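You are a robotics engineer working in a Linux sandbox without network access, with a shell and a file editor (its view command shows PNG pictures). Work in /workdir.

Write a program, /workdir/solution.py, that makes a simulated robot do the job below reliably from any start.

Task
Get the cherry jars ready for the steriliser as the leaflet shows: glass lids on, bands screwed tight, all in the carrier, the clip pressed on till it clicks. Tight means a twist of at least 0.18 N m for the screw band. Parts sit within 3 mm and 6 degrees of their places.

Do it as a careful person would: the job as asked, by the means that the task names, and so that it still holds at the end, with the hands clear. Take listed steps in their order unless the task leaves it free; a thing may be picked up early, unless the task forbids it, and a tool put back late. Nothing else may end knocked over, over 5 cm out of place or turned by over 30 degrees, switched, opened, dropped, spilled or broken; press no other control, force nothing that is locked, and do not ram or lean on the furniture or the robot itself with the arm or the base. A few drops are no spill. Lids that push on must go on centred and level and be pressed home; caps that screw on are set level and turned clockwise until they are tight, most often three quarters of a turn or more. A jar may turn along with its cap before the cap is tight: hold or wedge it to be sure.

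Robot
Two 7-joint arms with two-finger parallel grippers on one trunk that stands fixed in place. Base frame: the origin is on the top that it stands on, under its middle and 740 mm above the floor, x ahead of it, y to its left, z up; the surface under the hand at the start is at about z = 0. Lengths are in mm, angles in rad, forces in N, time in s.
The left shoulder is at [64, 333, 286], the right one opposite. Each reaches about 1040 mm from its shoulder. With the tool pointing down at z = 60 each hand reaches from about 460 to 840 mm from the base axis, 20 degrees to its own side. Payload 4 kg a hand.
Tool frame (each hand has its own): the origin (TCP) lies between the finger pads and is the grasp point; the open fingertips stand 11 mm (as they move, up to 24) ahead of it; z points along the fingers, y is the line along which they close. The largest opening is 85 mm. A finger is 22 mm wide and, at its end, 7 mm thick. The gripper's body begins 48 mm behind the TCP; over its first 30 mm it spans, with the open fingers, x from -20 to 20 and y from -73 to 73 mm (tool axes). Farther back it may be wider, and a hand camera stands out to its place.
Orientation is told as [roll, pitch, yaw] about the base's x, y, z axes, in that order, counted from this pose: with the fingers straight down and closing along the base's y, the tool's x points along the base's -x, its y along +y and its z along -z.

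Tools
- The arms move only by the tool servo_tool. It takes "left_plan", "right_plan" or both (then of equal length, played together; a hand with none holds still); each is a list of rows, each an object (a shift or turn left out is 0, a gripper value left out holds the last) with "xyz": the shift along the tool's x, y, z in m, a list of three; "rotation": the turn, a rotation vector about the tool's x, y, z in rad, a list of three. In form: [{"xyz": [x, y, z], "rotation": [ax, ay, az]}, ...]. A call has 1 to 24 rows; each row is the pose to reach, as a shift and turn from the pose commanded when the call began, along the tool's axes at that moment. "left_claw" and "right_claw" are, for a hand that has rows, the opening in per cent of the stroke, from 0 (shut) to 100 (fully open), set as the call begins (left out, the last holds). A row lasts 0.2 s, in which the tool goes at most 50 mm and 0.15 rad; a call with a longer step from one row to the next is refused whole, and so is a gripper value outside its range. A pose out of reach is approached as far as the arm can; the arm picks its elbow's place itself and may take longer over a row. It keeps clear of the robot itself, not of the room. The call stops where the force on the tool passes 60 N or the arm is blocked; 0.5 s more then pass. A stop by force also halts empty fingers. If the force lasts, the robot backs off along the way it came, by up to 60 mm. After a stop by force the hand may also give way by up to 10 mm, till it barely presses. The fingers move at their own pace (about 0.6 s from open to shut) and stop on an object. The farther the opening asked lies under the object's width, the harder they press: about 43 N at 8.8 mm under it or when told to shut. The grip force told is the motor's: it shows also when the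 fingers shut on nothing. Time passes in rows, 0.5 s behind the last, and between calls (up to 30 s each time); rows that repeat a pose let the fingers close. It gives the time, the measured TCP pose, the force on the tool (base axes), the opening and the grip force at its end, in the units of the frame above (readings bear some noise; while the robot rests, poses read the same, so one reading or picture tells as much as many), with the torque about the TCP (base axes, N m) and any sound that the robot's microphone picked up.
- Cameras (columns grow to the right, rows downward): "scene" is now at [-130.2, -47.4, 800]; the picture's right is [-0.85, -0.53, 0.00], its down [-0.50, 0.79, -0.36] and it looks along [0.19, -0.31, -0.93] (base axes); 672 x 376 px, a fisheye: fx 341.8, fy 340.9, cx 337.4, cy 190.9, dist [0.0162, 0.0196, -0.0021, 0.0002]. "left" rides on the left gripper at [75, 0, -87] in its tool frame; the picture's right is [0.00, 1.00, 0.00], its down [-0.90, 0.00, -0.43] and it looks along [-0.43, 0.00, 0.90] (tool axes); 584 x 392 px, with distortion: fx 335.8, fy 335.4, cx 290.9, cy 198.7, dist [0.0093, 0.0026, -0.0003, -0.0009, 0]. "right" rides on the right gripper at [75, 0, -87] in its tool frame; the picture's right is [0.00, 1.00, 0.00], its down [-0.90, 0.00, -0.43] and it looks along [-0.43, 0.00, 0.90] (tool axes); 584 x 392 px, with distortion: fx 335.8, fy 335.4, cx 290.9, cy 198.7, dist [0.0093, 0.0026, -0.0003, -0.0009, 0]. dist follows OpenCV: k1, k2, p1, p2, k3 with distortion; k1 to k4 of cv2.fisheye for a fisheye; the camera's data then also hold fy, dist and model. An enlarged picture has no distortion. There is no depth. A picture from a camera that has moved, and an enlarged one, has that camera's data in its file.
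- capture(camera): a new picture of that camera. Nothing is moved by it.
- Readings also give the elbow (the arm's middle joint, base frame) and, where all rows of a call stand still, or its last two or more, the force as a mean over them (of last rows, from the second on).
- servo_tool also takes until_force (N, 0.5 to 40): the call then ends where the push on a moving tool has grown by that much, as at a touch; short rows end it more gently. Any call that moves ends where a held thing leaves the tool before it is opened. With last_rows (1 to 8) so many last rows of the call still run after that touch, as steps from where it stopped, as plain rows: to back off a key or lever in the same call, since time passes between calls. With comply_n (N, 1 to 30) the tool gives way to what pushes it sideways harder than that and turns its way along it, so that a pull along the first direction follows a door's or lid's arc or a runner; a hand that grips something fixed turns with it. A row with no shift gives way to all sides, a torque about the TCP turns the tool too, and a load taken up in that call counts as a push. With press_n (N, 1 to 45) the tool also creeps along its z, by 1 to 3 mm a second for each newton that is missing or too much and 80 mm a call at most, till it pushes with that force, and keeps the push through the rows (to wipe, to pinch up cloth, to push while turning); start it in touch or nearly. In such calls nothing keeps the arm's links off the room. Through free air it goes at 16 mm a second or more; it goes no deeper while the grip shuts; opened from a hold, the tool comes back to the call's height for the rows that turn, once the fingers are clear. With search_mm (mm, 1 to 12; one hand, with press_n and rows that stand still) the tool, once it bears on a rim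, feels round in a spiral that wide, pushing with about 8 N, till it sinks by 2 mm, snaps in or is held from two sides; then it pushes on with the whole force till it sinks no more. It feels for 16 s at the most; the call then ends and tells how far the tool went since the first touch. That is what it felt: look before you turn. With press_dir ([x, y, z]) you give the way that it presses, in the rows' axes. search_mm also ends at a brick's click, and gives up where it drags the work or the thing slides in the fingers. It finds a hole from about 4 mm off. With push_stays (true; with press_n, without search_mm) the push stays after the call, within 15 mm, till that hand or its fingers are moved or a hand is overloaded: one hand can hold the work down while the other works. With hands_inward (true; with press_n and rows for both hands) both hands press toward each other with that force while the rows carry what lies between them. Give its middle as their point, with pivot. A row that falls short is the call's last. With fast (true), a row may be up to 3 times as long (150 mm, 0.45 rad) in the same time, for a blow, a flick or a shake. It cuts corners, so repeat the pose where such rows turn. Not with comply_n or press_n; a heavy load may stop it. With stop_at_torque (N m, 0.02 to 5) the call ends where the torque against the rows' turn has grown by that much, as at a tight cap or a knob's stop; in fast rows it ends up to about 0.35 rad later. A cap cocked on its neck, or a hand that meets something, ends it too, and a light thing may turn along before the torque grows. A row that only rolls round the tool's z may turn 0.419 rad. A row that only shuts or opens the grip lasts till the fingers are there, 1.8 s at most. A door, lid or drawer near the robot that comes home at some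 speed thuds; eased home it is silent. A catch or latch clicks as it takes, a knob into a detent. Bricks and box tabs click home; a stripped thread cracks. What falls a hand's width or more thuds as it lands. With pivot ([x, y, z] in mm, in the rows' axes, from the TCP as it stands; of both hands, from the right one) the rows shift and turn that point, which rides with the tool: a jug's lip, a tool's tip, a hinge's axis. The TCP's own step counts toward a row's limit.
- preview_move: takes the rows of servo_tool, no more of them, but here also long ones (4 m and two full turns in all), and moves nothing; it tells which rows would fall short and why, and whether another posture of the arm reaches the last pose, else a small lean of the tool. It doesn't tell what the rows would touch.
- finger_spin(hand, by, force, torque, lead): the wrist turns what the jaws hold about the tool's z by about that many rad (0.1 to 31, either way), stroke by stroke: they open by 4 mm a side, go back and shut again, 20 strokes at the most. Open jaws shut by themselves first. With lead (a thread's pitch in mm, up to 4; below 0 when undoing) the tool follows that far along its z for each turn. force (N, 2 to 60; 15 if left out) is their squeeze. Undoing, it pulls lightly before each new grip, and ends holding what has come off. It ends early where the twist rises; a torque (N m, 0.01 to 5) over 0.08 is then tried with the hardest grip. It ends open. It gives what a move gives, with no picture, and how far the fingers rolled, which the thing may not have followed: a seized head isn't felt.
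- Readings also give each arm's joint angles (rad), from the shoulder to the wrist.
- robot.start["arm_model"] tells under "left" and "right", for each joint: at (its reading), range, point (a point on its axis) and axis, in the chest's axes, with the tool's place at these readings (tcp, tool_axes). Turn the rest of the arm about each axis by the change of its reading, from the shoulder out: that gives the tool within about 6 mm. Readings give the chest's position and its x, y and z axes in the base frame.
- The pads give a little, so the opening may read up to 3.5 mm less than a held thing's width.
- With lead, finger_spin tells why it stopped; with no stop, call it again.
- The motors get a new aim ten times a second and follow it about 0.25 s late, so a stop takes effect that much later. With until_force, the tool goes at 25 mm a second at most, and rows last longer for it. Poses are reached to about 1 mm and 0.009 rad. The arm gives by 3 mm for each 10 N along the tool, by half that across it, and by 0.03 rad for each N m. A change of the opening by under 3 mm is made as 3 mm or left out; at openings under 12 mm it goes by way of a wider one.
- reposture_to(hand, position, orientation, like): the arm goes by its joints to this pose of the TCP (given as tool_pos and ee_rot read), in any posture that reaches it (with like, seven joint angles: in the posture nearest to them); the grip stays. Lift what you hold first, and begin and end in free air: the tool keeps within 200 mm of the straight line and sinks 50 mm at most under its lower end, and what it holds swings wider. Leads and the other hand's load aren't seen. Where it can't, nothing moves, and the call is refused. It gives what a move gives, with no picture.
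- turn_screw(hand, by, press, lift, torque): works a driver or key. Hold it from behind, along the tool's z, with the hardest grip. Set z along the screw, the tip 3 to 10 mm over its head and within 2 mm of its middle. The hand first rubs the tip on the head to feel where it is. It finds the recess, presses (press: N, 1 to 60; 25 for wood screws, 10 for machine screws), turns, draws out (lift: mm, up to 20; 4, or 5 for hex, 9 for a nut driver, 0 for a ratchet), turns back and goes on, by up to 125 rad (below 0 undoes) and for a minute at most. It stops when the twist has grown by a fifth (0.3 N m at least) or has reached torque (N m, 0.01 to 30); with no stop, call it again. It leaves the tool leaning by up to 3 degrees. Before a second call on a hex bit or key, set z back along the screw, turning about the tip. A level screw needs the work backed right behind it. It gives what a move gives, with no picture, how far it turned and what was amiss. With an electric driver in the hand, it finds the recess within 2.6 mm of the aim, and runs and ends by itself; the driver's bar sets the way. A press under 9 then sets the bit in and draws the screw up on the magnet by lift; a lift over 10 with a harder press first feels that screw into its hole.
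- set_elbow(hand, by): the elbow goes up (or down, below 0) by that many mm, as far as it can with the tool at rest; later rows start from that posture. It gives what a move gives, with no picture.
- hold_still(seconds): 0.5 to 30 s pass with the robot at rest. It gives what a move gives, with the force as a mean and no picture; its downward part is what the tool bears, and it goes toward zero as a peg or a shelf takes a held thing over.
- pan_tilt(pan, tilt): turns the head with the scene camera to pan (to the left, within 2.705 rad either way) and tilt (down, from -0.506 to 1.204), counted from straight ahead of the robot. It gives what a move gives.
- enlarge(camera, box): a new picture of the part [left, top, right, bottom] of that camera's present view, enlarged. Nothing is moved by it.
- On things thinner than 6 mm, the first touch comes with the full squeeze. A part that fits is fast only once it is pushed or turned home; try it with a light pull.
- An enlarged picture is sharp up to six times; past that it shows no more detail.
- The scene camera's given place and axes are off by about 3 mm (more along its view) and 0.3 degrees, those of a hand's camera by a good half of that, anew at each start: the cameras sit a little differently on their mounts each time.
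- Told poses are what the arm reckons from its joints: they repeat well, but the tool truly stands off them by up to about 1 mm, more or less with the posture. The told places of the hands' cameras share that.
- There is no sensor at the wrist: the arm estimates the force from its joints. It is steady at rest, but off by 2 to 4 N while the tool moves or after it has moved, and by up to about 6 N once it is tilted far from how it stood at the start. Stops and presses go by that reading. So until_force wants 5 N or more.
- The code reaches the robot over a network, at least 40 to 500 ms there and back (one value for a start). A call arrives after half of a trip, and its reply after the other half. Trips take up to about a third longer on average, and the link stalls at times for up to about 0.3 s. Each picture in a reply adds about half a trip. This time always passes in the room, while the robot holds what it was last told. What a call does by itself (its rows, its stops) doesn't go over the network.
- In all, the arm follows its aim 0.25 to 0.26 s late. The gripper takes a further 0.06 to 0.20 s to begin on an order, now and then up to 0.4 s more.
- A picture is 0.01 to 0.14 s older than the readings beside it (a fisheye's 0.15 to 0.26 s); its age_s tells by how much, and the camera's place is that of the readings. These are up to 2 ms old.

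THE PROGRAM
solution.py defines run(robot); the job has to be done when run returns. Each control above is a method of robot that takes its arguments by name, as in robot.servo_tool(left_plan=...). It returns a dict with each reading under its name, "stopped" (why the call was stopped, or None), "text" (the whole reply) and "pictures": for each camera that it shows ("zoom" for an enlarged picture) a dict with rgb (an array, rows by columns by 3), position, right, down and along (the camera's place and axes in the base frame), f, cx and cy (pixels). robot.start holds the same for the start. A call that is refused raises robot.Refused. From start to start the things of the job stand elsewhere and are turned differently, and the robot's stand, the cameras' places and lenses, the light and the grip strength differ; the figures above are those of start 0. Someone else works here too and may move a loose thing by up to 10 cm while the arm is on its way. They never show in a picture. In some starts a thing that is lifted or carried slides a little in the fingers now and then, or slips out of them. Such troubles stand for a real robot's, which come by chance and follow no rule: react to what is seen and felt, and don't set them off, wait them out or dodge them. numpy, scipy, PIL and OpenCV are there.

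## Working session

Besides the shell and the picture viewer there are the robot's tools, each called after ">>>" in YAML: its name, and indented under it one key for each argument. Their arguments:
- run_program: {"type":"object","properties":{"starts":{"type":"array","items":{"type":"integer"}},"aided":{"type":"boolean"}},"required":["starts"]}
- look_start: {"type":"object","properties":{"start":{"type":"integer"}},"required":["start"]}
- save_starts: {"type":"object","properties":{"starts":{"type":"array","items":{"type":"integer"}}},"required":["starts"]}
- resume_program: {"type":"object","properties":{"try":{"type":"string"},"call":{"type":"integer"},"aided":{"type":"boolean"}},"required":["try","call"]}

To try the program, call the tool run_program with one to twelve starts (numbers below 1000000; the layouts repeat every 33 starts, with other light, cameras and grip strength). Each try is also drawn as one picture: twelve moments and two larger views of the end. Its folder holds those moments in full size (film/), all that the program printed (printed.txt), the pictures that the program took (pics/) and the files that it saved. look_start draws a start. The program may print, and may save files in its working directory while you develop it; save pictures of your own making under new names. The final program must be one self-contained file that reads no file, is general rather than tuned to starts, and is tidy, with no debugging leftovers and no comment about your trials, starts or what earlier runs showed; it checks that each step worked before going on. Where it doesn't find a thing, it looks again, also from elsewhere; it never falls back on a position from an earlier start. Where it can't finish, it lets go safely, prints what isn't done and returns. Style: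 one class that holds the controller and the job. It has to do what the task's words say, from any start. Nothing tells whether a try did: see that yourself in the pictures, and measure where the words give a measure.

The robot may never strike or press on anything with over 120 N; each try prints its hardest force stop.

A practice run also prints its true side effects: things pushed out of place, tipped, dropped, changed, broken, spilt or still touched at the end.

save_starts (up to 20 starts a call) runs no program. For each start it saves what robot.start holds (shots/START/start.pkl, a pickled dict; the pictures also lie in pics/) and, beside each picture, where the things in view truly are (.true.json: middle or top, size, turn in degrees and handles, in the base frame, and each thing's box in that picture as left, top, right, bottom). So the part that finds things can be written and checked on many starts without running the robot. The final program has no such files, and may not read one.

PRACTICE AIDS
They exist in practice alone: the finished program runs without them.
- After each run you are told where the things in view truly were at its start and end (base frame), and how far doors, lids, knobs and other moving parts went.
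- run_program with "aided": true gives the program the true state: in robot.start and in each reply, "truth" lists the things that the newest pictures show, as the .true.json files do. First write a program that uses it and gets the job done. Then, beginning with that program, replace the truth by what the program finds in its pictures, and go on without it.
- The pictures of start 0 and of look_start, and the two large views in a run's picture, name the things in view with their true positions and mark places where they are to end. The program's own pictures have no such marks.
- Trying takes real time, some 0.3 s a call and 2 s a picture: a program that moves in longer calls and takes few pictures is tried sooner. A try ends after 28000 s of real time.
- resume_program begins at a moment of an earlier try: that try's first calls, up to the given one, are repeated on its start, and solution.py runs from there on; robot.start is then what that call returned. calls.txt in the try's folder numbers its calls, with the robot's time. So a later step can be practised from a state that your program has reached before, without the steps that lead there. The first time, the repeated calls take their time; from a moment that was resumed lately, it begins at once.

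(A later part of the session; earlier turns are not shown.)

```bash
cd /workdir && cat src/d_move.py src/e_see.py
```

```text
    # ------------------------------------------------------------------ motion

    def call(self, control, **arguments):
        """Uses one of the robot's controls and keeps its readings."""
        reply = getattr(self.robot, control)(**arguments)
        self.state.update(reply)
        self.sounds += re.findall("heard: (.*)", reply["text"])
        return reply

    def tool(self, hand):
        """The measured TCP and tool axes."""
        axes = Rotation.from_euler("xyz", self.state[hand + "_ee_rot"]).as_matrix() @ DOWN
        return np.array(self.state[hand + "_tool_pos"], float), axes

    def joints(self, hand):
        return np.array(self.state[hand + "_joint angles"], float)

    def pose(self, hand, like=None):
        """The pose last commanded, with its yaw counted like that of another pose."""
        tcp, axes = self.aims[hand]
        yaw = np.arctan2(-axes[0, 1], axes[1, 1])
        if like is not None:
            yaw = like[3] + self.wrap(yaw - like[3])
        return np.r_[tcp, yaw, np.arctan2(axes[2, 0], -axes[2, 2])]

    def rows(self, hand, places, frames):
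        """TCP places and tool axes as the rows that the robot takes."""
        tcp, axes = self.aims[hand]
        turns = Rotation.from_matrix(axes.T @ frames).as_rotvec()
        return {hand + "_plan": [{"xyz": shift.tolist(), "rotation": turn.tolist()}
                                 for shift, turn in zip((places - tcp) @ axes / 1000, turns)]}

    def follow(self, hand, path, frames=None, **options):
        """Plays a path and keeps track of the pose commanded. Gives the reason if it ended early."""
        frames = self.frame(path) if frames is None else frames
        for first in range(0, len(path), 24):
            places, turns = path[first:first + 24, :3], frames[first:first + 24]
            if "press_n" in options:
                options["press_dir"] = (-self.aims[hand][1][2]).tolist()
            try:
                reply = self.call("servo_tool", **self.rows(hand, places, turns), **options)
            except self.robot.Refused:
                return "refused"
            ended = reply["stopped"] or ("out of reach" if "out of reach" in reply["text"] else None)
            tcp, axes = self.tool(hand)
            if ended:
                self.aims[hand] = tcp, axes
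                return ended
            aim = places[-1].copy()
            if "press_n" in options:
                aim[2] = tcp[2] - GIVE * options["press_n"]
            elif np.linalg.norm(tcp - aim) > 2.5 and np.linalg.norm(self.state[hand + "_force"]) < 6:
                aim = tcp
            self.aims[hand] = aim, turns[-1]
        return None

    def move(self, hand, pose, step=35.0, opening=None, **options):
        """Goes straight to a pose. Gives the reason if it ended early, else None."""
        if opening is not None:
            options[hand + "_claw"] = opening / 0.85
        return self.follow(hand, self.line(self.pose(hand, pose), pose, step), **options)

    def roll(self, hand, angle, **options):
        return self.follow(hand, self.orbit(self.pose(hand), angle), **options)

    def grip(self, hand, opening):
        """Sets the opening and gives the width that the fingers came to."""
        self.call("servo_tool", **{hand + "_plan": [{}], hand + "_claw": min(100.0, opening / 0.85)})
        return self.state[hand + "_width"]

    def holds(self, hand, name):
        """Whether the fingers are shut on such a part."""
        return abs(self.state[hand + "_width"] + 0.5 - KINDS[name].width) < 4

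    def rise(self, hand, height):
        """Goes straight up to this height, if the hand is lower."""
        pose = self.pose(hand)
        if pose[2] > height - 1:
            return None
        path = self.line(pose, pose + UP * (height - pose[2]), 45.0)
        return self.follow(hand, path, np.tile(self.aims[hand][1], (len(path), 1, 1)))

    def feel(self, hand, pose):
        """Goes slowly toward a pose till it touches something. Gives how far from the pose it ends."""
        self.move(hand, pose, 6.0, until_force=8)
        return np.linalg.norm(self.tool(hand)[0] - pose[:3])

    def reachable(self, hand, path):
        """Asks the robot whether it can follow this path from where the hand is."""
        poses = path[np.unique(np.linspace(0, len(path) - 1, 24).round().astype(int))]
        return "fall short" not in self.call("preview_move", **self.rows(hand, poses[:, :3], self.frame(poses)))["text"]

    def travel(self, hand, goal):
        """Takes an empty hand through free air to a posture. Tells whether it got there."""
        other = self.balls(OTHER[hand], self.joints(OTHER[hand])[None], 85)
        if np.abs(self.joints(hand) - goal).max() < 0.02:
            return True
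        for height in (FREE_Z - 25, 300, 380):
            self.rise(hand, height)
            route = self.plan_route(hand, self.joints(hand), goal, other)
            if route is not None and all(self.swing(hand, via) for via in route):
                return True
        return False

    def swing(self, hand, goal):
        """Goes straight through joint space, in pieces that the robot accepts."""
        start = self.joints(hand)
        share = np.linspace(0, 1, 9)[:, None]
        for pieces in range(1, 7):
            stops = np.linspace(start, goal, pieces + 1)
            ways = [self.chain(hand, a + share * (b - a))[2] for a, b in itertools.pairwise(stops)]
            if all(np.linalg.norm(way - way[0] - share * (way[-1] - way[0]), axis=1).max() < 150
                   and way[:, 2].min() > min(way[0, 2], way[-1, 2]) - 30 for way in ways):
                break
        for q, tcp, axes in zip(stops[1:], *self.chain(hand, stops[1:])[2:]):
            try:
                reply = self.call("reposture_to", hand=hand, position=tcp.tolist(), like=q.tolist(),
                                  orientation=Rotation.from_matrix(axes @ DOWN).as_euler("xyz").tolist())
            except self.robot.Refused:
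                return False
            self.aims[hand] = self.tool(hand) if reply["stopped"] else (tcp, axes)
            if reply["stopped"]:
                return False
        return True

    def park(self, hand):
        if np.abs(self.joints(hand) - self.parked[hand]).max() > 0.15 and not self.travel(hand, self.parked[hand]):
            raise RuntimeError(f"the {hand} arm finds no way out")

    def send(self, hand, q):
        """Parks the other arm and takes this one to a posture."""
        self.park(OTHER[hand])
        self.busy = hand
        return self.travel(hand, q)


    # ------------------------------------------------------------------ pictures

    def look(self, camera):
        """Takes a picture and works out its edges and its colours relative to the table's."""
        view = SimpleNamespace(**self.call("capture", camera=camera)["pictures"][camera])
        view.axes = np.array([view.right, view.down, view.along], float).T
        view.eye = np.array(view.position, float)
        if camera in SIDE:
            view.eye -= self.tool(camera)[1] @ self.mounts[camera]
        arms = [self.balls(hand, self.joints(hand)[None], self.state[hand + "_width"]) for hand in SIDE]
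        bases = [(*arm.shoulder[:2], height, 56) for arm in self.arms.values() for height in range(20, 320, 40)]
        mast = [np.c_[np.linspace(start, end, 12), np.full(12, radius - 8)] for start, end, radius in MAST_RODS[:2]]
        view.blocks = np.vstack([bases, *mast] + [np.c_[centres[0], radii] for centres, radii in arms])
        shades = cv2.GaussianBlur(np.log(view.rgb.astype(np.float32) + 10), (0, 0), 0.8)
        view.slopes = [cv2.Sobel(shades, -1, *order, scale=1 / 8) for order in ((1, 0), (0, 1))]
        tints = cv2.GaussianBlur(shades, (0, 0), 0.7) @ TINTS
        bright = tints[tints[..., 2] > np.median(tints[..., 2])]
        table = np.median(bright[bright[:, 0] < np.quantile(bright[:, 0], 0.05) + 0.05], 0)
        small = tints[::3, ::3] - table
        local = np.zeros_like(small)
        for _ in range(12):
            warm, green, _ = np.moveaxis(small - local, -1, 0)
            same = np.float32((warm < 0.06) & (abs(green) < 0.05) & (small[..., 2] > small[..., 0] - 0.3))[..., None]
            sums = cv2.GaussianBlur(np.dstack([same * small, same]), (0, 0), 4)
            local = sums[..., :3] / (sums[..., 3:] + 0.002)
        warm, green, light = np.moveaxis(tints - table - cv2.resize(local, tints.shape[1::-1]), -1, 0)
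        tone = tints[..., 0] - table[0]

        def ramp(value, none, full):
            return np.clip((value - none) / (full - none), 0, 1)

        bare = ramp(warm, 0.15, 0.08) * ramp(light, -1.5, -1.1)
        red = ramp(-green - 0.2 * warm, 0.0, 0.12) * ramp(tone, 0.25, 0.4)
        glare = np.maximum(ramp(light, -0.1, 0.1) * (1 - bare), ramp(shades.min(-1), 5.45, 5.53))
        view.shows = {
            "table": bare, "blue": bare * ramp(tone, 0.13, 0.07), "red": red, "fruit": np.maximum(red, glare),
            "dark": ramp(light, -0.15, -0.6), "glare": glare, "orange": ramp(tone, 0.7, 0.9),
            "brass": np.maximum(ramp(tone, 0.25, 0.45) * ramp(green, -0.06, 0.0), glare),
            "pale": ramp(tone, 0.14, 0.26) * ramp(tone, 0.8, 0.6) * ramp(light, -0.7, -0.4) * (1 - bare),
            "grey": ramp(warm, 0.05, 0.12) * ramp(tone, 0.6, 0.45),
        }
        return view

    @staticmethod
    def project(view, points):
        """The pixels that show these points."""
        x, y, z = np.moveaxis((points - view.eye) @ view.axes, -1, 0)
        k = view.dist
        if view.model == "fisheye":
            aside = np.hypot(x, y) + 1e-9
            angle = np.arctan2(aside, z)
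            scale = angle * np.polyval([*k[3::-1], 1], angle ** 2) / aside
            x, y = x * scale, y * scale
        else:
            x, y = x / np.maximum(z, 1e-3), y / np.maximum(z, 1e-3)
            square = np.minimum(x * x + y * y, 2)
            scale = 1 + square * (k[0] + square * k[1]) + 2 * (k[2] * y + k[3] * x) * (square < 2)
            x, y = x * scale + k[3] * square, y * scale + k[2] * square
        return np.stack([view.f * x + view.cx, view.fy * y + view.cy], -1)

    @staticmethod
    def sample(image, pixels):
        """The image's values at these pixels; 0 outside it."""
        flat = pixels.reshape(-1, 2).astype(np.float32)
        block = np.pad(flat, ((0, 1000 - len(flat) % 1000), (0, 0))).reshape(-1, 1000, 2)
        values = cv2.remap(image, block, None, cv2.INTER_LINEAR)
        return values.reshape(-1, *image.shape[2:])[:len(flat)].reshape(pixels.shape[:-1] + image.shape[2:])

    def visible(self, view, points):
        """Which points are in the picture with no part of the robot, or of its load, in front."""
        pixels = self.project(view, points)
        seen = ((pixels > 2) & (pixels < np.array(view.rgb.shape[1::-1]) - 3)).all(-1)
        rays = points - view.eye
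        lengths = np.linalg.norm(rays, axis=-1)
        for *centre, radius in view.blocks:
            offset = centre - view.eye
            if offset @ offset > (radius + 12) ** 2:
                along = rays @ offset / lengths
                seen &= (offset @ offset - along ** 2 > radius ** 2) | (along > lengths) | (along < 0)
        return seen

    def contrast(self, view, points, tangents):
        """How clearly, from 0 to 1, the picture has an edge through each point along its tangent."""
        pixels = self.project(view, points)
        way = self.project(view, points + tangents / 2) - pixels
        way /= np.linalg.norm(way, axis=-1, keepdims=True) + 1e-9
        across, down = (self.sample(slope, pixels) for slope in view.slopes)
        strength = np.linalg.norm(across * way[..., 1:] - down * way[..., :1], axis=-1)
        return strength / (strength + 0.1)

    def fit(self, view, edges, origin, axes, spans, step):
        """Shifts and turns a model till its edges lie on the picture's.

        edges are points with tangents in the model's frame, which starts at origin with these axes.
        spans say how far it may shift along them and turn about them; step is the first grid's, in mm.
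        Gives the origin, the axes and the mean contrast.
        """
        size = np.linalg.norm(edges[:, :3], axis=1).max()
        spans = np.array(spans, float)
        steps = np.array([1, 1, 1, 1 / size, 1 / size, 1 / size]) * step
        counts = np.ceil(spans / steps)
        for _ in range(4):
            grid = steps * np.array(list(itertools.product(*(np.arange(-n, n + 1) for n in counts))))
            origins = origin + grid[:, :3] @ axes.T
            frames = axes @ Rotation.from_rotvec(grid[:, 3:]).as_matrix()
            scores = np.concatenate([
                self.contrast(view, origins[i:i + 1000, None] + edges[:, :3] @ frames[i:i + 1000].transpose(0, 2, 1),
                              edges[:, 3:] @ frames[i:i + 1000].transpose(0, 2, 1)).mean(1)
                for i in range(0, len(grid), 1000)])
            origin, axes = origins[scores.argmax()], frames[scores.argmax()]
            steps, counts = steps / 2, 2 * (spans > 0)
        return origin, axes, scores.max()

    def calibrate(self, hand):
        """Finds how the hand's camera sits on its mount from where it shows the open finger pads."""
        view = self.look(hand)
        edges = [np.c_[np.linspace(a, b, 8), np.tile(np.subtract(b, a) / 20, (8, 1))] * [1, side, 1, 1, side, 1]
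                 for a, b in PAD_EDGES for side in (1, -1)]
        tcp, axes = self.tool(hand)
        origin = self.fit(view, np.vstack(edges), tcp, axes, (5, 5, 6, 0, 0, 0), 0.6)[0]
        self.mounts[hand] = self.mounts[hand] + (origin - tcp) @ axes

    def rims(self, view, name, foot, axes=np.eye(3)):
        """The edges of a thing with its foot at this place that the camera can see, in the thing's frame."""
        toward = ((view.eye - foot) @ axes)[:2]
        facing = CIRCLE[:, :2] @ toward / (np.linalg.norm(toward) + 1e-9)
        edges = np.vstack([np.c_[CIRCLE * radius + [0, 0, height], np.cross(UP[:3], CIRCLE)][side * facing > -0.1]
                           for radius, height, side in RIMS[name]])
        return edges[self.visible(view, foot + edges[:, :3] @ axes.T)]

    def likeness(self, view, name, feet, radius, height):
        """How far, from 0 to 1, the colours are those of such a thing standing alone at each of these places."""
        toward = (view.eye - feet) * [1, 1, 0]
        scores = 1.0 * (np.linalg.norm(toward, axis=1) < 1.35 * view.eye[2])
        toward /= np.linalg.norm(toward, axis=1, keepdims=True) + 1e-9
        for colour, size, level, ahead in SIGNS[name]:
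            alive = scores > 0.15
            points = (feet + ahead * toward)[alive, None] + CIRCLE[::4] * size + [0, 0, level]
            scores[alive] *= self.sample(view.shows[colour], self.project(view, points)).mean(1)
        alive = scores > 0.15
        outline = feet[alive, None] + CIRCLE[::2] * (radius + 9)
        outline[..., 2] += height * (toward[alive] @ CIRCLE[::2].T < 0)
        seen, backed = self.visible(view, outline), outline[..., 2] > 40
        rays = outline[backed] - view.eye
        backed[backed] = self.shaded(view, view.eye - rays / rays[:, 2:] * view.eye[2], 0)
        bare, red = (self.sample(view.shows[colour], self.project(view, outline)) for colour in ("table", "red"))
        bare, red = ([np.maximum(bare, 0.9 * backed), red * ~backed] * seen[None]).sum(2) / seen.sum(1).clip(17)
        scores[alive] *= bare ** 2 * (1 - red) ** 2
        scores[alive] *= self.visible(view, feet[alive] + [0, 0, height])
        return scores * alive

    def place(self, view, name, foot, span):
        """Where, within this span of a place, the foot of an upright thing is, and how clear its edges are."""
        edges = self.rims(view, name, foot)
        if len(edges) < 24:
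            return foot, 0.0
        step = 1.2 * np.linalg.norm(foot - view.eye) / view.f
        return self.fit(view, edges, foot, np.eye(3), (span, span, 0, 0, 0, 0), step)[::2]

    def spot(self, view, name, foot, span):
        """Where, within this span of a place, a close picture shows an upright thing; None if it doesn't."""
        foot, contrast = self.place(view, name, self.place(view, name, foot, span)[0], 1)
        return foot if self.convincing(view, name, foot, contrast) else None

    def convincing(self, view, name, foot, contrast):
        return contrast > TOPS[name][0] and self.colouring(view, name, foot) > TOPS[name][1]

    def colouring(self, view, name, foot):
        """The share of a thing's top that has the right colour or gleams."""
        colour, radius, height = TOPS[name][2:]
        pixels = self.project(view, foot + CIRCLE * radius + [0, 0, height])
        return self.sample(np.maximum(view.shows[colour], view.shows["glare"]), pixels).mean()

    def outline(self, view, name, foot, axes):
        """The edges of a part that lies with its middle above this place and its top along the first axis."""
        points = np.vstack([CIRCLE[:, ::-1] * radius + [along, 0, FALLEN[name].nip] for radius, along in BODIES[name]])
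        pixels = self.project(view, foot + points @ axes.T).astype(np.float32)
        corners = points[cv2.convexHull(pixels, returnPoints=False).ravel()]
        sides = np.roll(corners, 1, 0) - corners
        return np.array([np.r_[corner + side * way / length, side / length]
                         for corner, side, length in zip(corners, sides, np.linalg.norm(sides, axis=1))
                         for way in np.arange(1, length, 3)])

    def attitudes(self, view, part):
        """Fits each way that a part may lie after a fall. Yields the contrast, shape, place and heading."""
        for shape in (shape for shape in FALLEN if shape.endswith(part.kind)):
            if shape in RIMS:
                foot, contrast = self.place(view, shape, self.place(view, shape, part.at, 28)[0], 1)
                yield contrast, shape, foot, 0.0
                continue
            for axes in Rotation.from_euler("z", YAWS).as_matrix():
                foot = part.at
                for span, turn, step in ((32, 0, 1.5), (4, 0.15, 1.0), (1, 0.03, 0.6)):
                    edges = self.outline(view, shape, foot, axes)
                    foot, axes, contrast = self.fit(view, edges, foot, axes, (span, span, 0, 0, 0, turn), step)
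                yield contrast, shape, foot, np.arctan2(axes[1, 0], axes[0, 0])

    def spot_fallen(self, view, part):
        """Tells whether a close picture shows that the part has fallen over, and takes note how it lies."""
        best = self.place(view, part.kind, part.at, 28)[1] - 0.04
        for contrast, shape, foot, heading in list(self.attitudes(view, part)):
            if contrast > best and self.convincing(view, shape, foot, contrast):
                best, part.shape, part.at, part.heading = contrast, shape, foot, heading
        return part.shape in FALLEN

    def spot_held(self, view, hand, name):
        """The foot of the part between the fingers and its tilt about their closing line; None if it doesn't show."""
        kind, (tcp, axes), (yaw, lean) = KINDS[name], self.tool(hand), self.pose(hand)[3:]
        level = Rotation.from_euler("z", yaw).as_matrix()
        nip = tcp + kind.depth * axes[:, 2] - [0, 0, 3 * abs(lean)]
        edges = self.rims(view, name, nip - [0, 0, kind.nip], level) - [0, 0, kind.nip, 0, 0, 0]
        nip, turned, contrast = self.fit(view, edges, nip, level, (3.5, 1, 11, 0, 0.1 * (name != "lid"), 0), 0.7)
        foot = nip - kind.nip * turned[:, 2]
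        heights = np.arange(kind.nip % 25, kind.height, 25)
        view.blocks = np.vstack([view.blocks, [(*(foot + [0, 0, height]), kind.width / 2 + 2) for height in heights]])
        return (foot, np.arcsin(turned[:, 2] @ level[:, 0])) if contrast > 0.4 else None

    def spot_carrier(self, view, place, span, turn):
        """Where the carrier with all it holds is, within this span and turn of a place; None if it doesn't show."""
        foot, count, best = np.r_[place[:2], 0], 1 + int(turn / 0.5), (0.3, None)
        step = min(2, 1.5 * np.linalg.norm(foot - view.eye) / view.f)
        for angle in place[2] + np.arange(count) * 2 * turn / count:
            axes, edges, past = Rotation.from_euler("z", angle).as_matrix(), [], SimpleNamespace(**vars(view))
            for ring, spot in sorted(zip(self.rings, RING_SPOTS), key=lambda pair: not pair[0].holds):
                seat = spot + [0, 0, ring.seat]
                edges.append(self.rims(past, self.top(ring), foot + axes @ seat, axes) + np.r_[seat, 0, 0, 0])
                if ring.holds:
                    past.blocks = np.vstack([past.blocks, [(*(foot + axes @ spot)[:2], z, 29) for z in (25, 45, 65)]])
            edges = np.vstack([*edges, self.rims(past, "carrier", foot, axes)])
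            if len(edges) > 40:
                found, axes, contrast = self.fit(view, edges, foot, axes, (span, span, 0, 0, 0, turn / count), step)
                if contrast > best[0]:
                    best = contrast, np.r_[found[:2], np.arctan2(axes[1, 0], axes[0, 0])]
        return best[1]

    @staticmethod
    def top(ring):
        """What shows from above in a ring."""
        return ("ring", "mouth", "lid", "band")[len(ring.holds)]
```

```bash
cd /workdir && cat src/e_survey.py; cat dev/watch.py; cat dev/build.sh
```

```text
    # ------------------------------------------------------------------ the survey

    def survey(self, thorough=False):
        """Parks both arms and finds everything on the table, looking again from elsewhere for what is missing."""
        for hand in SIDE:
            self.park(hand)
            self.grip(hand, 85)
            if not self.mounts[hand].any():
                self.calibrate(hand)
        views = [self.look(hand) for hand in SIDE] + self.look_round()
        self.read_table(views)
        for swing, hand in itertools.product(VANTAGES, ("right", "left")):
            if not (self.missing() or thorough and swing == VANTAGES[0]):
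                break
            if self.send(hand, self.posture(hand, self.park_pose(hand, swing)[None])[0]):
                views += [self.look(hand)] + self.look_round()
                self.read_table(views)
        if self.missing():
            self.read_table(views, 0.1)
        if self.carrier is None:
            raise RuntimeError("the carrier is nowhere to be seen")

    def look_round(self):
        views = []
        for pan, tilt in ((-1.4, 1.2), (0.0, 1.0), (1.4, 1.2)):
            self.call("pan_tilt", pan=pan, tilt=tilt)
            views.append(self.look("scene"))
        return views

    def wanted(self, name):
        """How many parts of this kind have yet to go to the carrier."""
        if name == "clip":
            return int(not self.clip_on)
        return sum(name not in ring.holds for ring in self.rings)

    def missing(self):
        return self.carrier is None or len(self.loose) < sum(map(self.wanted, KINDS))

    def read_table(self, views, least=0.25):
        """Works out from these views what stands where; a part has to show with this rating at least."""
        seen = [self.visible(view, CELLS) for view in views]
        tables, blues, greys = (np.array([self.sample(view.shows[colour], self.project(view, CELLS)) * mask
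                                          for view, mask in zip(views, seen)]) for colour in ("table", "blue", "grey"))
        bare, from_head = tables.max(0), [view.model == "fisheye" for view in views]
        patches = cv2.morphologyEx((blues.max(0) > 0.6).astype(np.uint8), cv2.MORPH_OPEN, np.ones((2, 2)))
        _, labels, stats, _ = cv2.connectedComponentsWithStats(patches)
        top = CELLS[labels == 1 + stats[1:, cv2.CC_STAT_AREA].argmax()]
        self.table = cv2.minAreaRect(top[:, :2].astype(np.float32))
        known, self.carrier = self.carrier, None
        self.loose, self.leaflets, self.clutter = [], [], []
        self.find_leaflets(bare, tables[from_head].max(0), greys[from_head].max(0))
        self.find_carrier(views, known)
        self.find_parts(views, least)
        self.find_clutter(views, (bare < 0.3) & self.on_table(CELLS, 15), seen)

    def on_table(self, points, inset):
        """Which points lie at least this far inside the table's edges."""
        middle, size, degrees = self.table
        axes = Rotation.from_euler("z", degrees, degrees=True).as_matrix()[:2, :2]
        return (np.abs((points[..., :2] - middle) @ axes) < np.array(size) / 2 - inset).all(-1)

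    def shaded(self, view, points, within):
        """Which points lie in or behind something that is known to stand on the table."""
        rays = view.eye - points
        way = points[:, None] + (rays / rays[:, 2:])[:, None] * np.arange(0, 280, 14)[:, None]
        return (self.distance(way) < within).any(1)

    def find_leaflets(self, bare, table, paper):
        """From the head, leaflets show as long straight lines with bare table in front and paper behind."""
        deep, wide = np.meshgrid(np.arange(0, 900, CELL), np.arange(-1100, 1101, CELL), indexing="ij")
        lines = []
        _, size, degrees = self.table
        across = self.wrap(2 * np.radians(degrees + 90 * (size[0] > size[1]))) / 2
        for facing in across + np.arange(-0.2, 0.21, 0.02):
            c, s = np.cos(facing), np.sin(facing)
            places = np.stack([deep * c - wide * s, deep * s + wide * c], -1)
            gaps, front, face = (self.sample(chart, (places - CELLS[0, 0, :2]) / CELL) for chart in (bare, table, paper))
            scores = self.on_table(places, 90) * np.prod([
                cv2.blur(np.roll(chart, -rows, 0), (31, 1))
                for chart, rows in ((front, -1), (face * (1 - front), 1), (face * (1 - front), 12))], 0)
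            for row, column in np.argwhere((scores > 0.15) & (scores == cv2.dilate(scores, np.ones((21, 41))))):
                ends = np.flatnonzero(np.r_[1, gaps[row:row + 4, 1:-1].mean(0), 1] > 0.7)
                first = ends[ends < column].max(initial=max(column - 32, 0))
                last = ends[ends > column].min(initial=min(column + 32, len(wide.T) - 1))
                if last - first > 37:
                    lines.append((scores[row, column], *places[row, [first, last]].mean(0), facing, (last - first) * CELL / 2))
        for _, *leaflet in sorted(lines, reverse=True):
            if all(np.hypot(leaflet[0] - x, leaflet[1] - y) > 500 for x, y, _, _ in self.leaflets):
                self.leaflets.append(leaflet)

    def sightings(self, views, name, radius, height):
        """Places that look like such a thing, each with its rating and the view that shows it."""
        cells = CELLS[self.on_table(CELLS, 0)]
        feet = np.vstack([cells + [dx, dy, 0] for dx in (0, CELL / 2) for dy in (0, CELL / 2)])
        found = []
        for view in views:
            scores = self.likeness(view, name, feet, radius, height)
            scores[scores > 0] *= ~self.shaded(view, feet[scores > 0] + [0, 0, height], -8)
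            for _ in range(6):
                foot = feet[scores.argmax()]
                if scores.max() <= 0:
                    break
                scores[np.linalg.norm(feet - foot, axis=1) < radius] = 0
                foot, contrast = self.place(view, name, foot, 7)
                found.append((contrast * self.likeness(view, name, foot[None], radius, height)[0], foot, view))
        return found

    def find_carrier(self, views, known):
        """Finds the carrier, and how it is turned unless it still stands where it was known to be."""
        rating, foot, view = max(self.sightings(views, "carrier", 87, 11), key=lambda found: found[0], default=(0,) * 3)
        if known is not None and (rating < 0.08 or np.linalg.norm(foot[:2] - known[:2]) < 14):
            self.carrier = known
        elif rating >= 0.08:
            self.set_carrier(self.spot_carrier(view, foot, 2, np.pi))

    def set_carrier(self, place):
        """Takes note of the carrier's place and turn, if they were found."""
        if place is not None:
            self.carrier = place
            for ring, spot in zip(self.rings, Rotation.from_euler("z", place[2]).apply(RING_SPOTS)):
                ring.at = place[:2] + spot[:2]
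        return place is not None

    def find_parts(self, views, least):
        """Keeps the best sightings, as many of each kind as the job still needs."""
        found = [(rating * 0.6 ** len(self.missed(name, foot)), name, foot, view)
                 for name, kind in KINDS.items() if self.wanted(name)
                 for rating, foot, view in self.sightings(views, name, kind.radius, kind.height)]
        self.found = found
        for rating, name, foot, view in sorted(found, key=lambda sighting: -sighting[0]):
            free = not self.shaded(view, foot + [[0, 0, KINDS[name].nip]], -8)[0] and all(
                np.linalg.norm(foot - part.at) > KINDS[name].radius + KINDS[part.kind].radius - 12 for part in self.loose)
            if rating > least and free and sum(part.kind == name for part in self.loose) < self.wanted(name):
                self.loose.append(SimpleNamespace(kind=name, shape=name, at=foot, heading=0.0, rating=rating))

    def find_clutter(self, views, covered, seen):
        """Whatever else covers the table becomes cylinders, as high as no view sees the table through them."""
        points = CELLS[covered]
        covered[covered] = np.any([mask[covered] & ~self.shaded(view, points, 6) for view, mask in zip(views, seen)], 0)
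        depths = cv2.distanceTransform(cv2.morphologyEx(covered.astype(np.uint8), cv2.MORPH_OPEN, np.ones((2, 2))),
                                       cv2.DIST_L2, 5)
        points, depths = CELLS[depths > 0], depths[depths > 0]
        levels = np.arange(10.0, 231, 10)
        above = points[:, None] + levels[:, None] * UP[:3]
        clear = np.any([self.sample(view.shows["table"], self.project(view, above)) * self.visible(view, above) > 0.6
                        for view in views], 0)
        tops = np.where(clear.any(1), levels[clear.argmax(1)], levels[-1])
        while depths.any():
            centre, radius = points[depths.argmax()], (depths.max() + 1.2) * CELL
            inside = np.linalg.norm(points - centre, axis=1) < radius - 4
            self.clutter.append((*centre[:2], radius, tops[inside].max() + 10))
            depths[inside] = 0
HH={'jar':78,'lid':14,'band':21,'clip':28,'carrier':113}; NM['jar carrier']='carrier'
ABORT=False
class Dev(Logged):
    def near(self,name,foot):
        name=name.replace('mouth','jar')
        T=[(np.r_[t['centre'][:2],t['centre'][2]-HH[name]/2]-foot,t['tilt'],t['yaw']) for t in self.truth if NM.get(t['name'])==name]
        if not T: return None
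        d,tilt,yaw=min(T,key=lambda t:np.linalg.norm(t[0])); return d.round(1).tolist(),tilt,yaw
    def spot_fallen(self,view,part):
        r=super().spot_fallen(view,part)
        if r: self.say('EVENT fallen',part.shape,part.at.round(),round(float(part.heading),2),'true',self.near(part.kind,part.at))
        return r
    def read_table(self,views,*a):
        t=_time.process_time(); super().read_table(views,*a)
        self.say('TABLE',len(views),f'{_time.process_time()-t:.0f}s','car',None if self.carrier is None else self.carrier.round(2),[(p.kind,p.at[:2].round().tolist(),round(float(getattr(p,'rating',0)),2)) for p in self.loose],np.round(self.leaflets,2).tolist(),len(self.clutter))
    def survey(self,*a,**k):
        self.say('EVENT survey',sys._getframe(1).f_code.co_name); super().survey(*a,**k)
        odd=[t for t in self.all.values() if t[3]>8]; self.say('ODD',odd)
        if odd and ABORT: raise RuntimeError('odd '+str(odd))
    def call(self,c,**a):
        r=super().call(c,**a)
        if c=='capture':
            if a['camera']=='left' and 'survey'==sys._getframe(3).f_code.co_name or 'survey'==sys._getframe(2).f_code.co_name and a['camera']=='left': self.all={}
            self.all.update({str(t):t for t in self.tr(*KINDS)})
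        for t in r.get('truth') or []:
            if 'leaflet' in t['name'] or 'carrier' in t['name']:
                o=self.was.setdefault(t['name'],t['centre'])
                if np.linalg.norm(np.subtract(o,t['centre']))>1.5: self.say('EVENT moved',t['name'],o,t['centre']); self.was[t['name']]=t['centre']
        return r
    all={}; was={}
    def spot(self,view,name,foot,span):
        r=super().spot(view,name,foot,span); f,c=self.place(view,name,self.place(view,name,foot,span)[0] if r is None else r,1)
        if c>0: self.say('SPOT',sys._getframe(1).f_code.co_name,name,'NONE' if r is None else 'ok',f'con {c:.2f} col {self.colouring(view,name,f):.2f}','moved',(f-foot)[:2].round(1).tolist(),'true',self.near(name,f))
        return r
    def spot_held(self,view,hand,name):
        r=super().spot_held(view,hand,name); self.say('HELD',name,'NONE' if r is None else (round(float(np.degrees(r[1])),1),'true',self.near(name,r[0]))); return r
    def spot_carrier(self,view,place,*a):
        r=super().spot_carrier(view,place,*a); self.say('CARRIER','NONE' if r is None else ((r-place).round(2).tolist(),round(float(np.degrees(r[2])-90)%120,1),'true',self.near('carrier',r*[1,1,0]))); return r
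def _wrap(n):
    def f(self,*a,**k):
        r=getattr(super(Dev,self),n)(*a,**k)
        self.say('RESULT' if r else 'EVENT fail',n,*([a[0].part.kind] if a and hasattr(a[0],'part') else []),self.tr('band','jar') if n in('tighten',) else ''); return r
    setattr(Dev,n,f)
for _n in('sight','take','put','seat','confirm','run_down','tighten','twist'): _wrap(_n)
#!/bin/bash
# build.sh aided|log|final
cd /workdir
case $1 in
 aided) cat src/a_head.py src/b_kin.py src/c_plan.py src/d_move.py src/f_job.py dev/log.py dev/aided.py > solution.py;;
 log) cat src/*.py dev/log.py dev/watch.py > solution.py;;
 final) cat src/*.py > solution.py;;
esac
python -c "import ast;ast.parse(open('/workdir/solution.py').read())"
```

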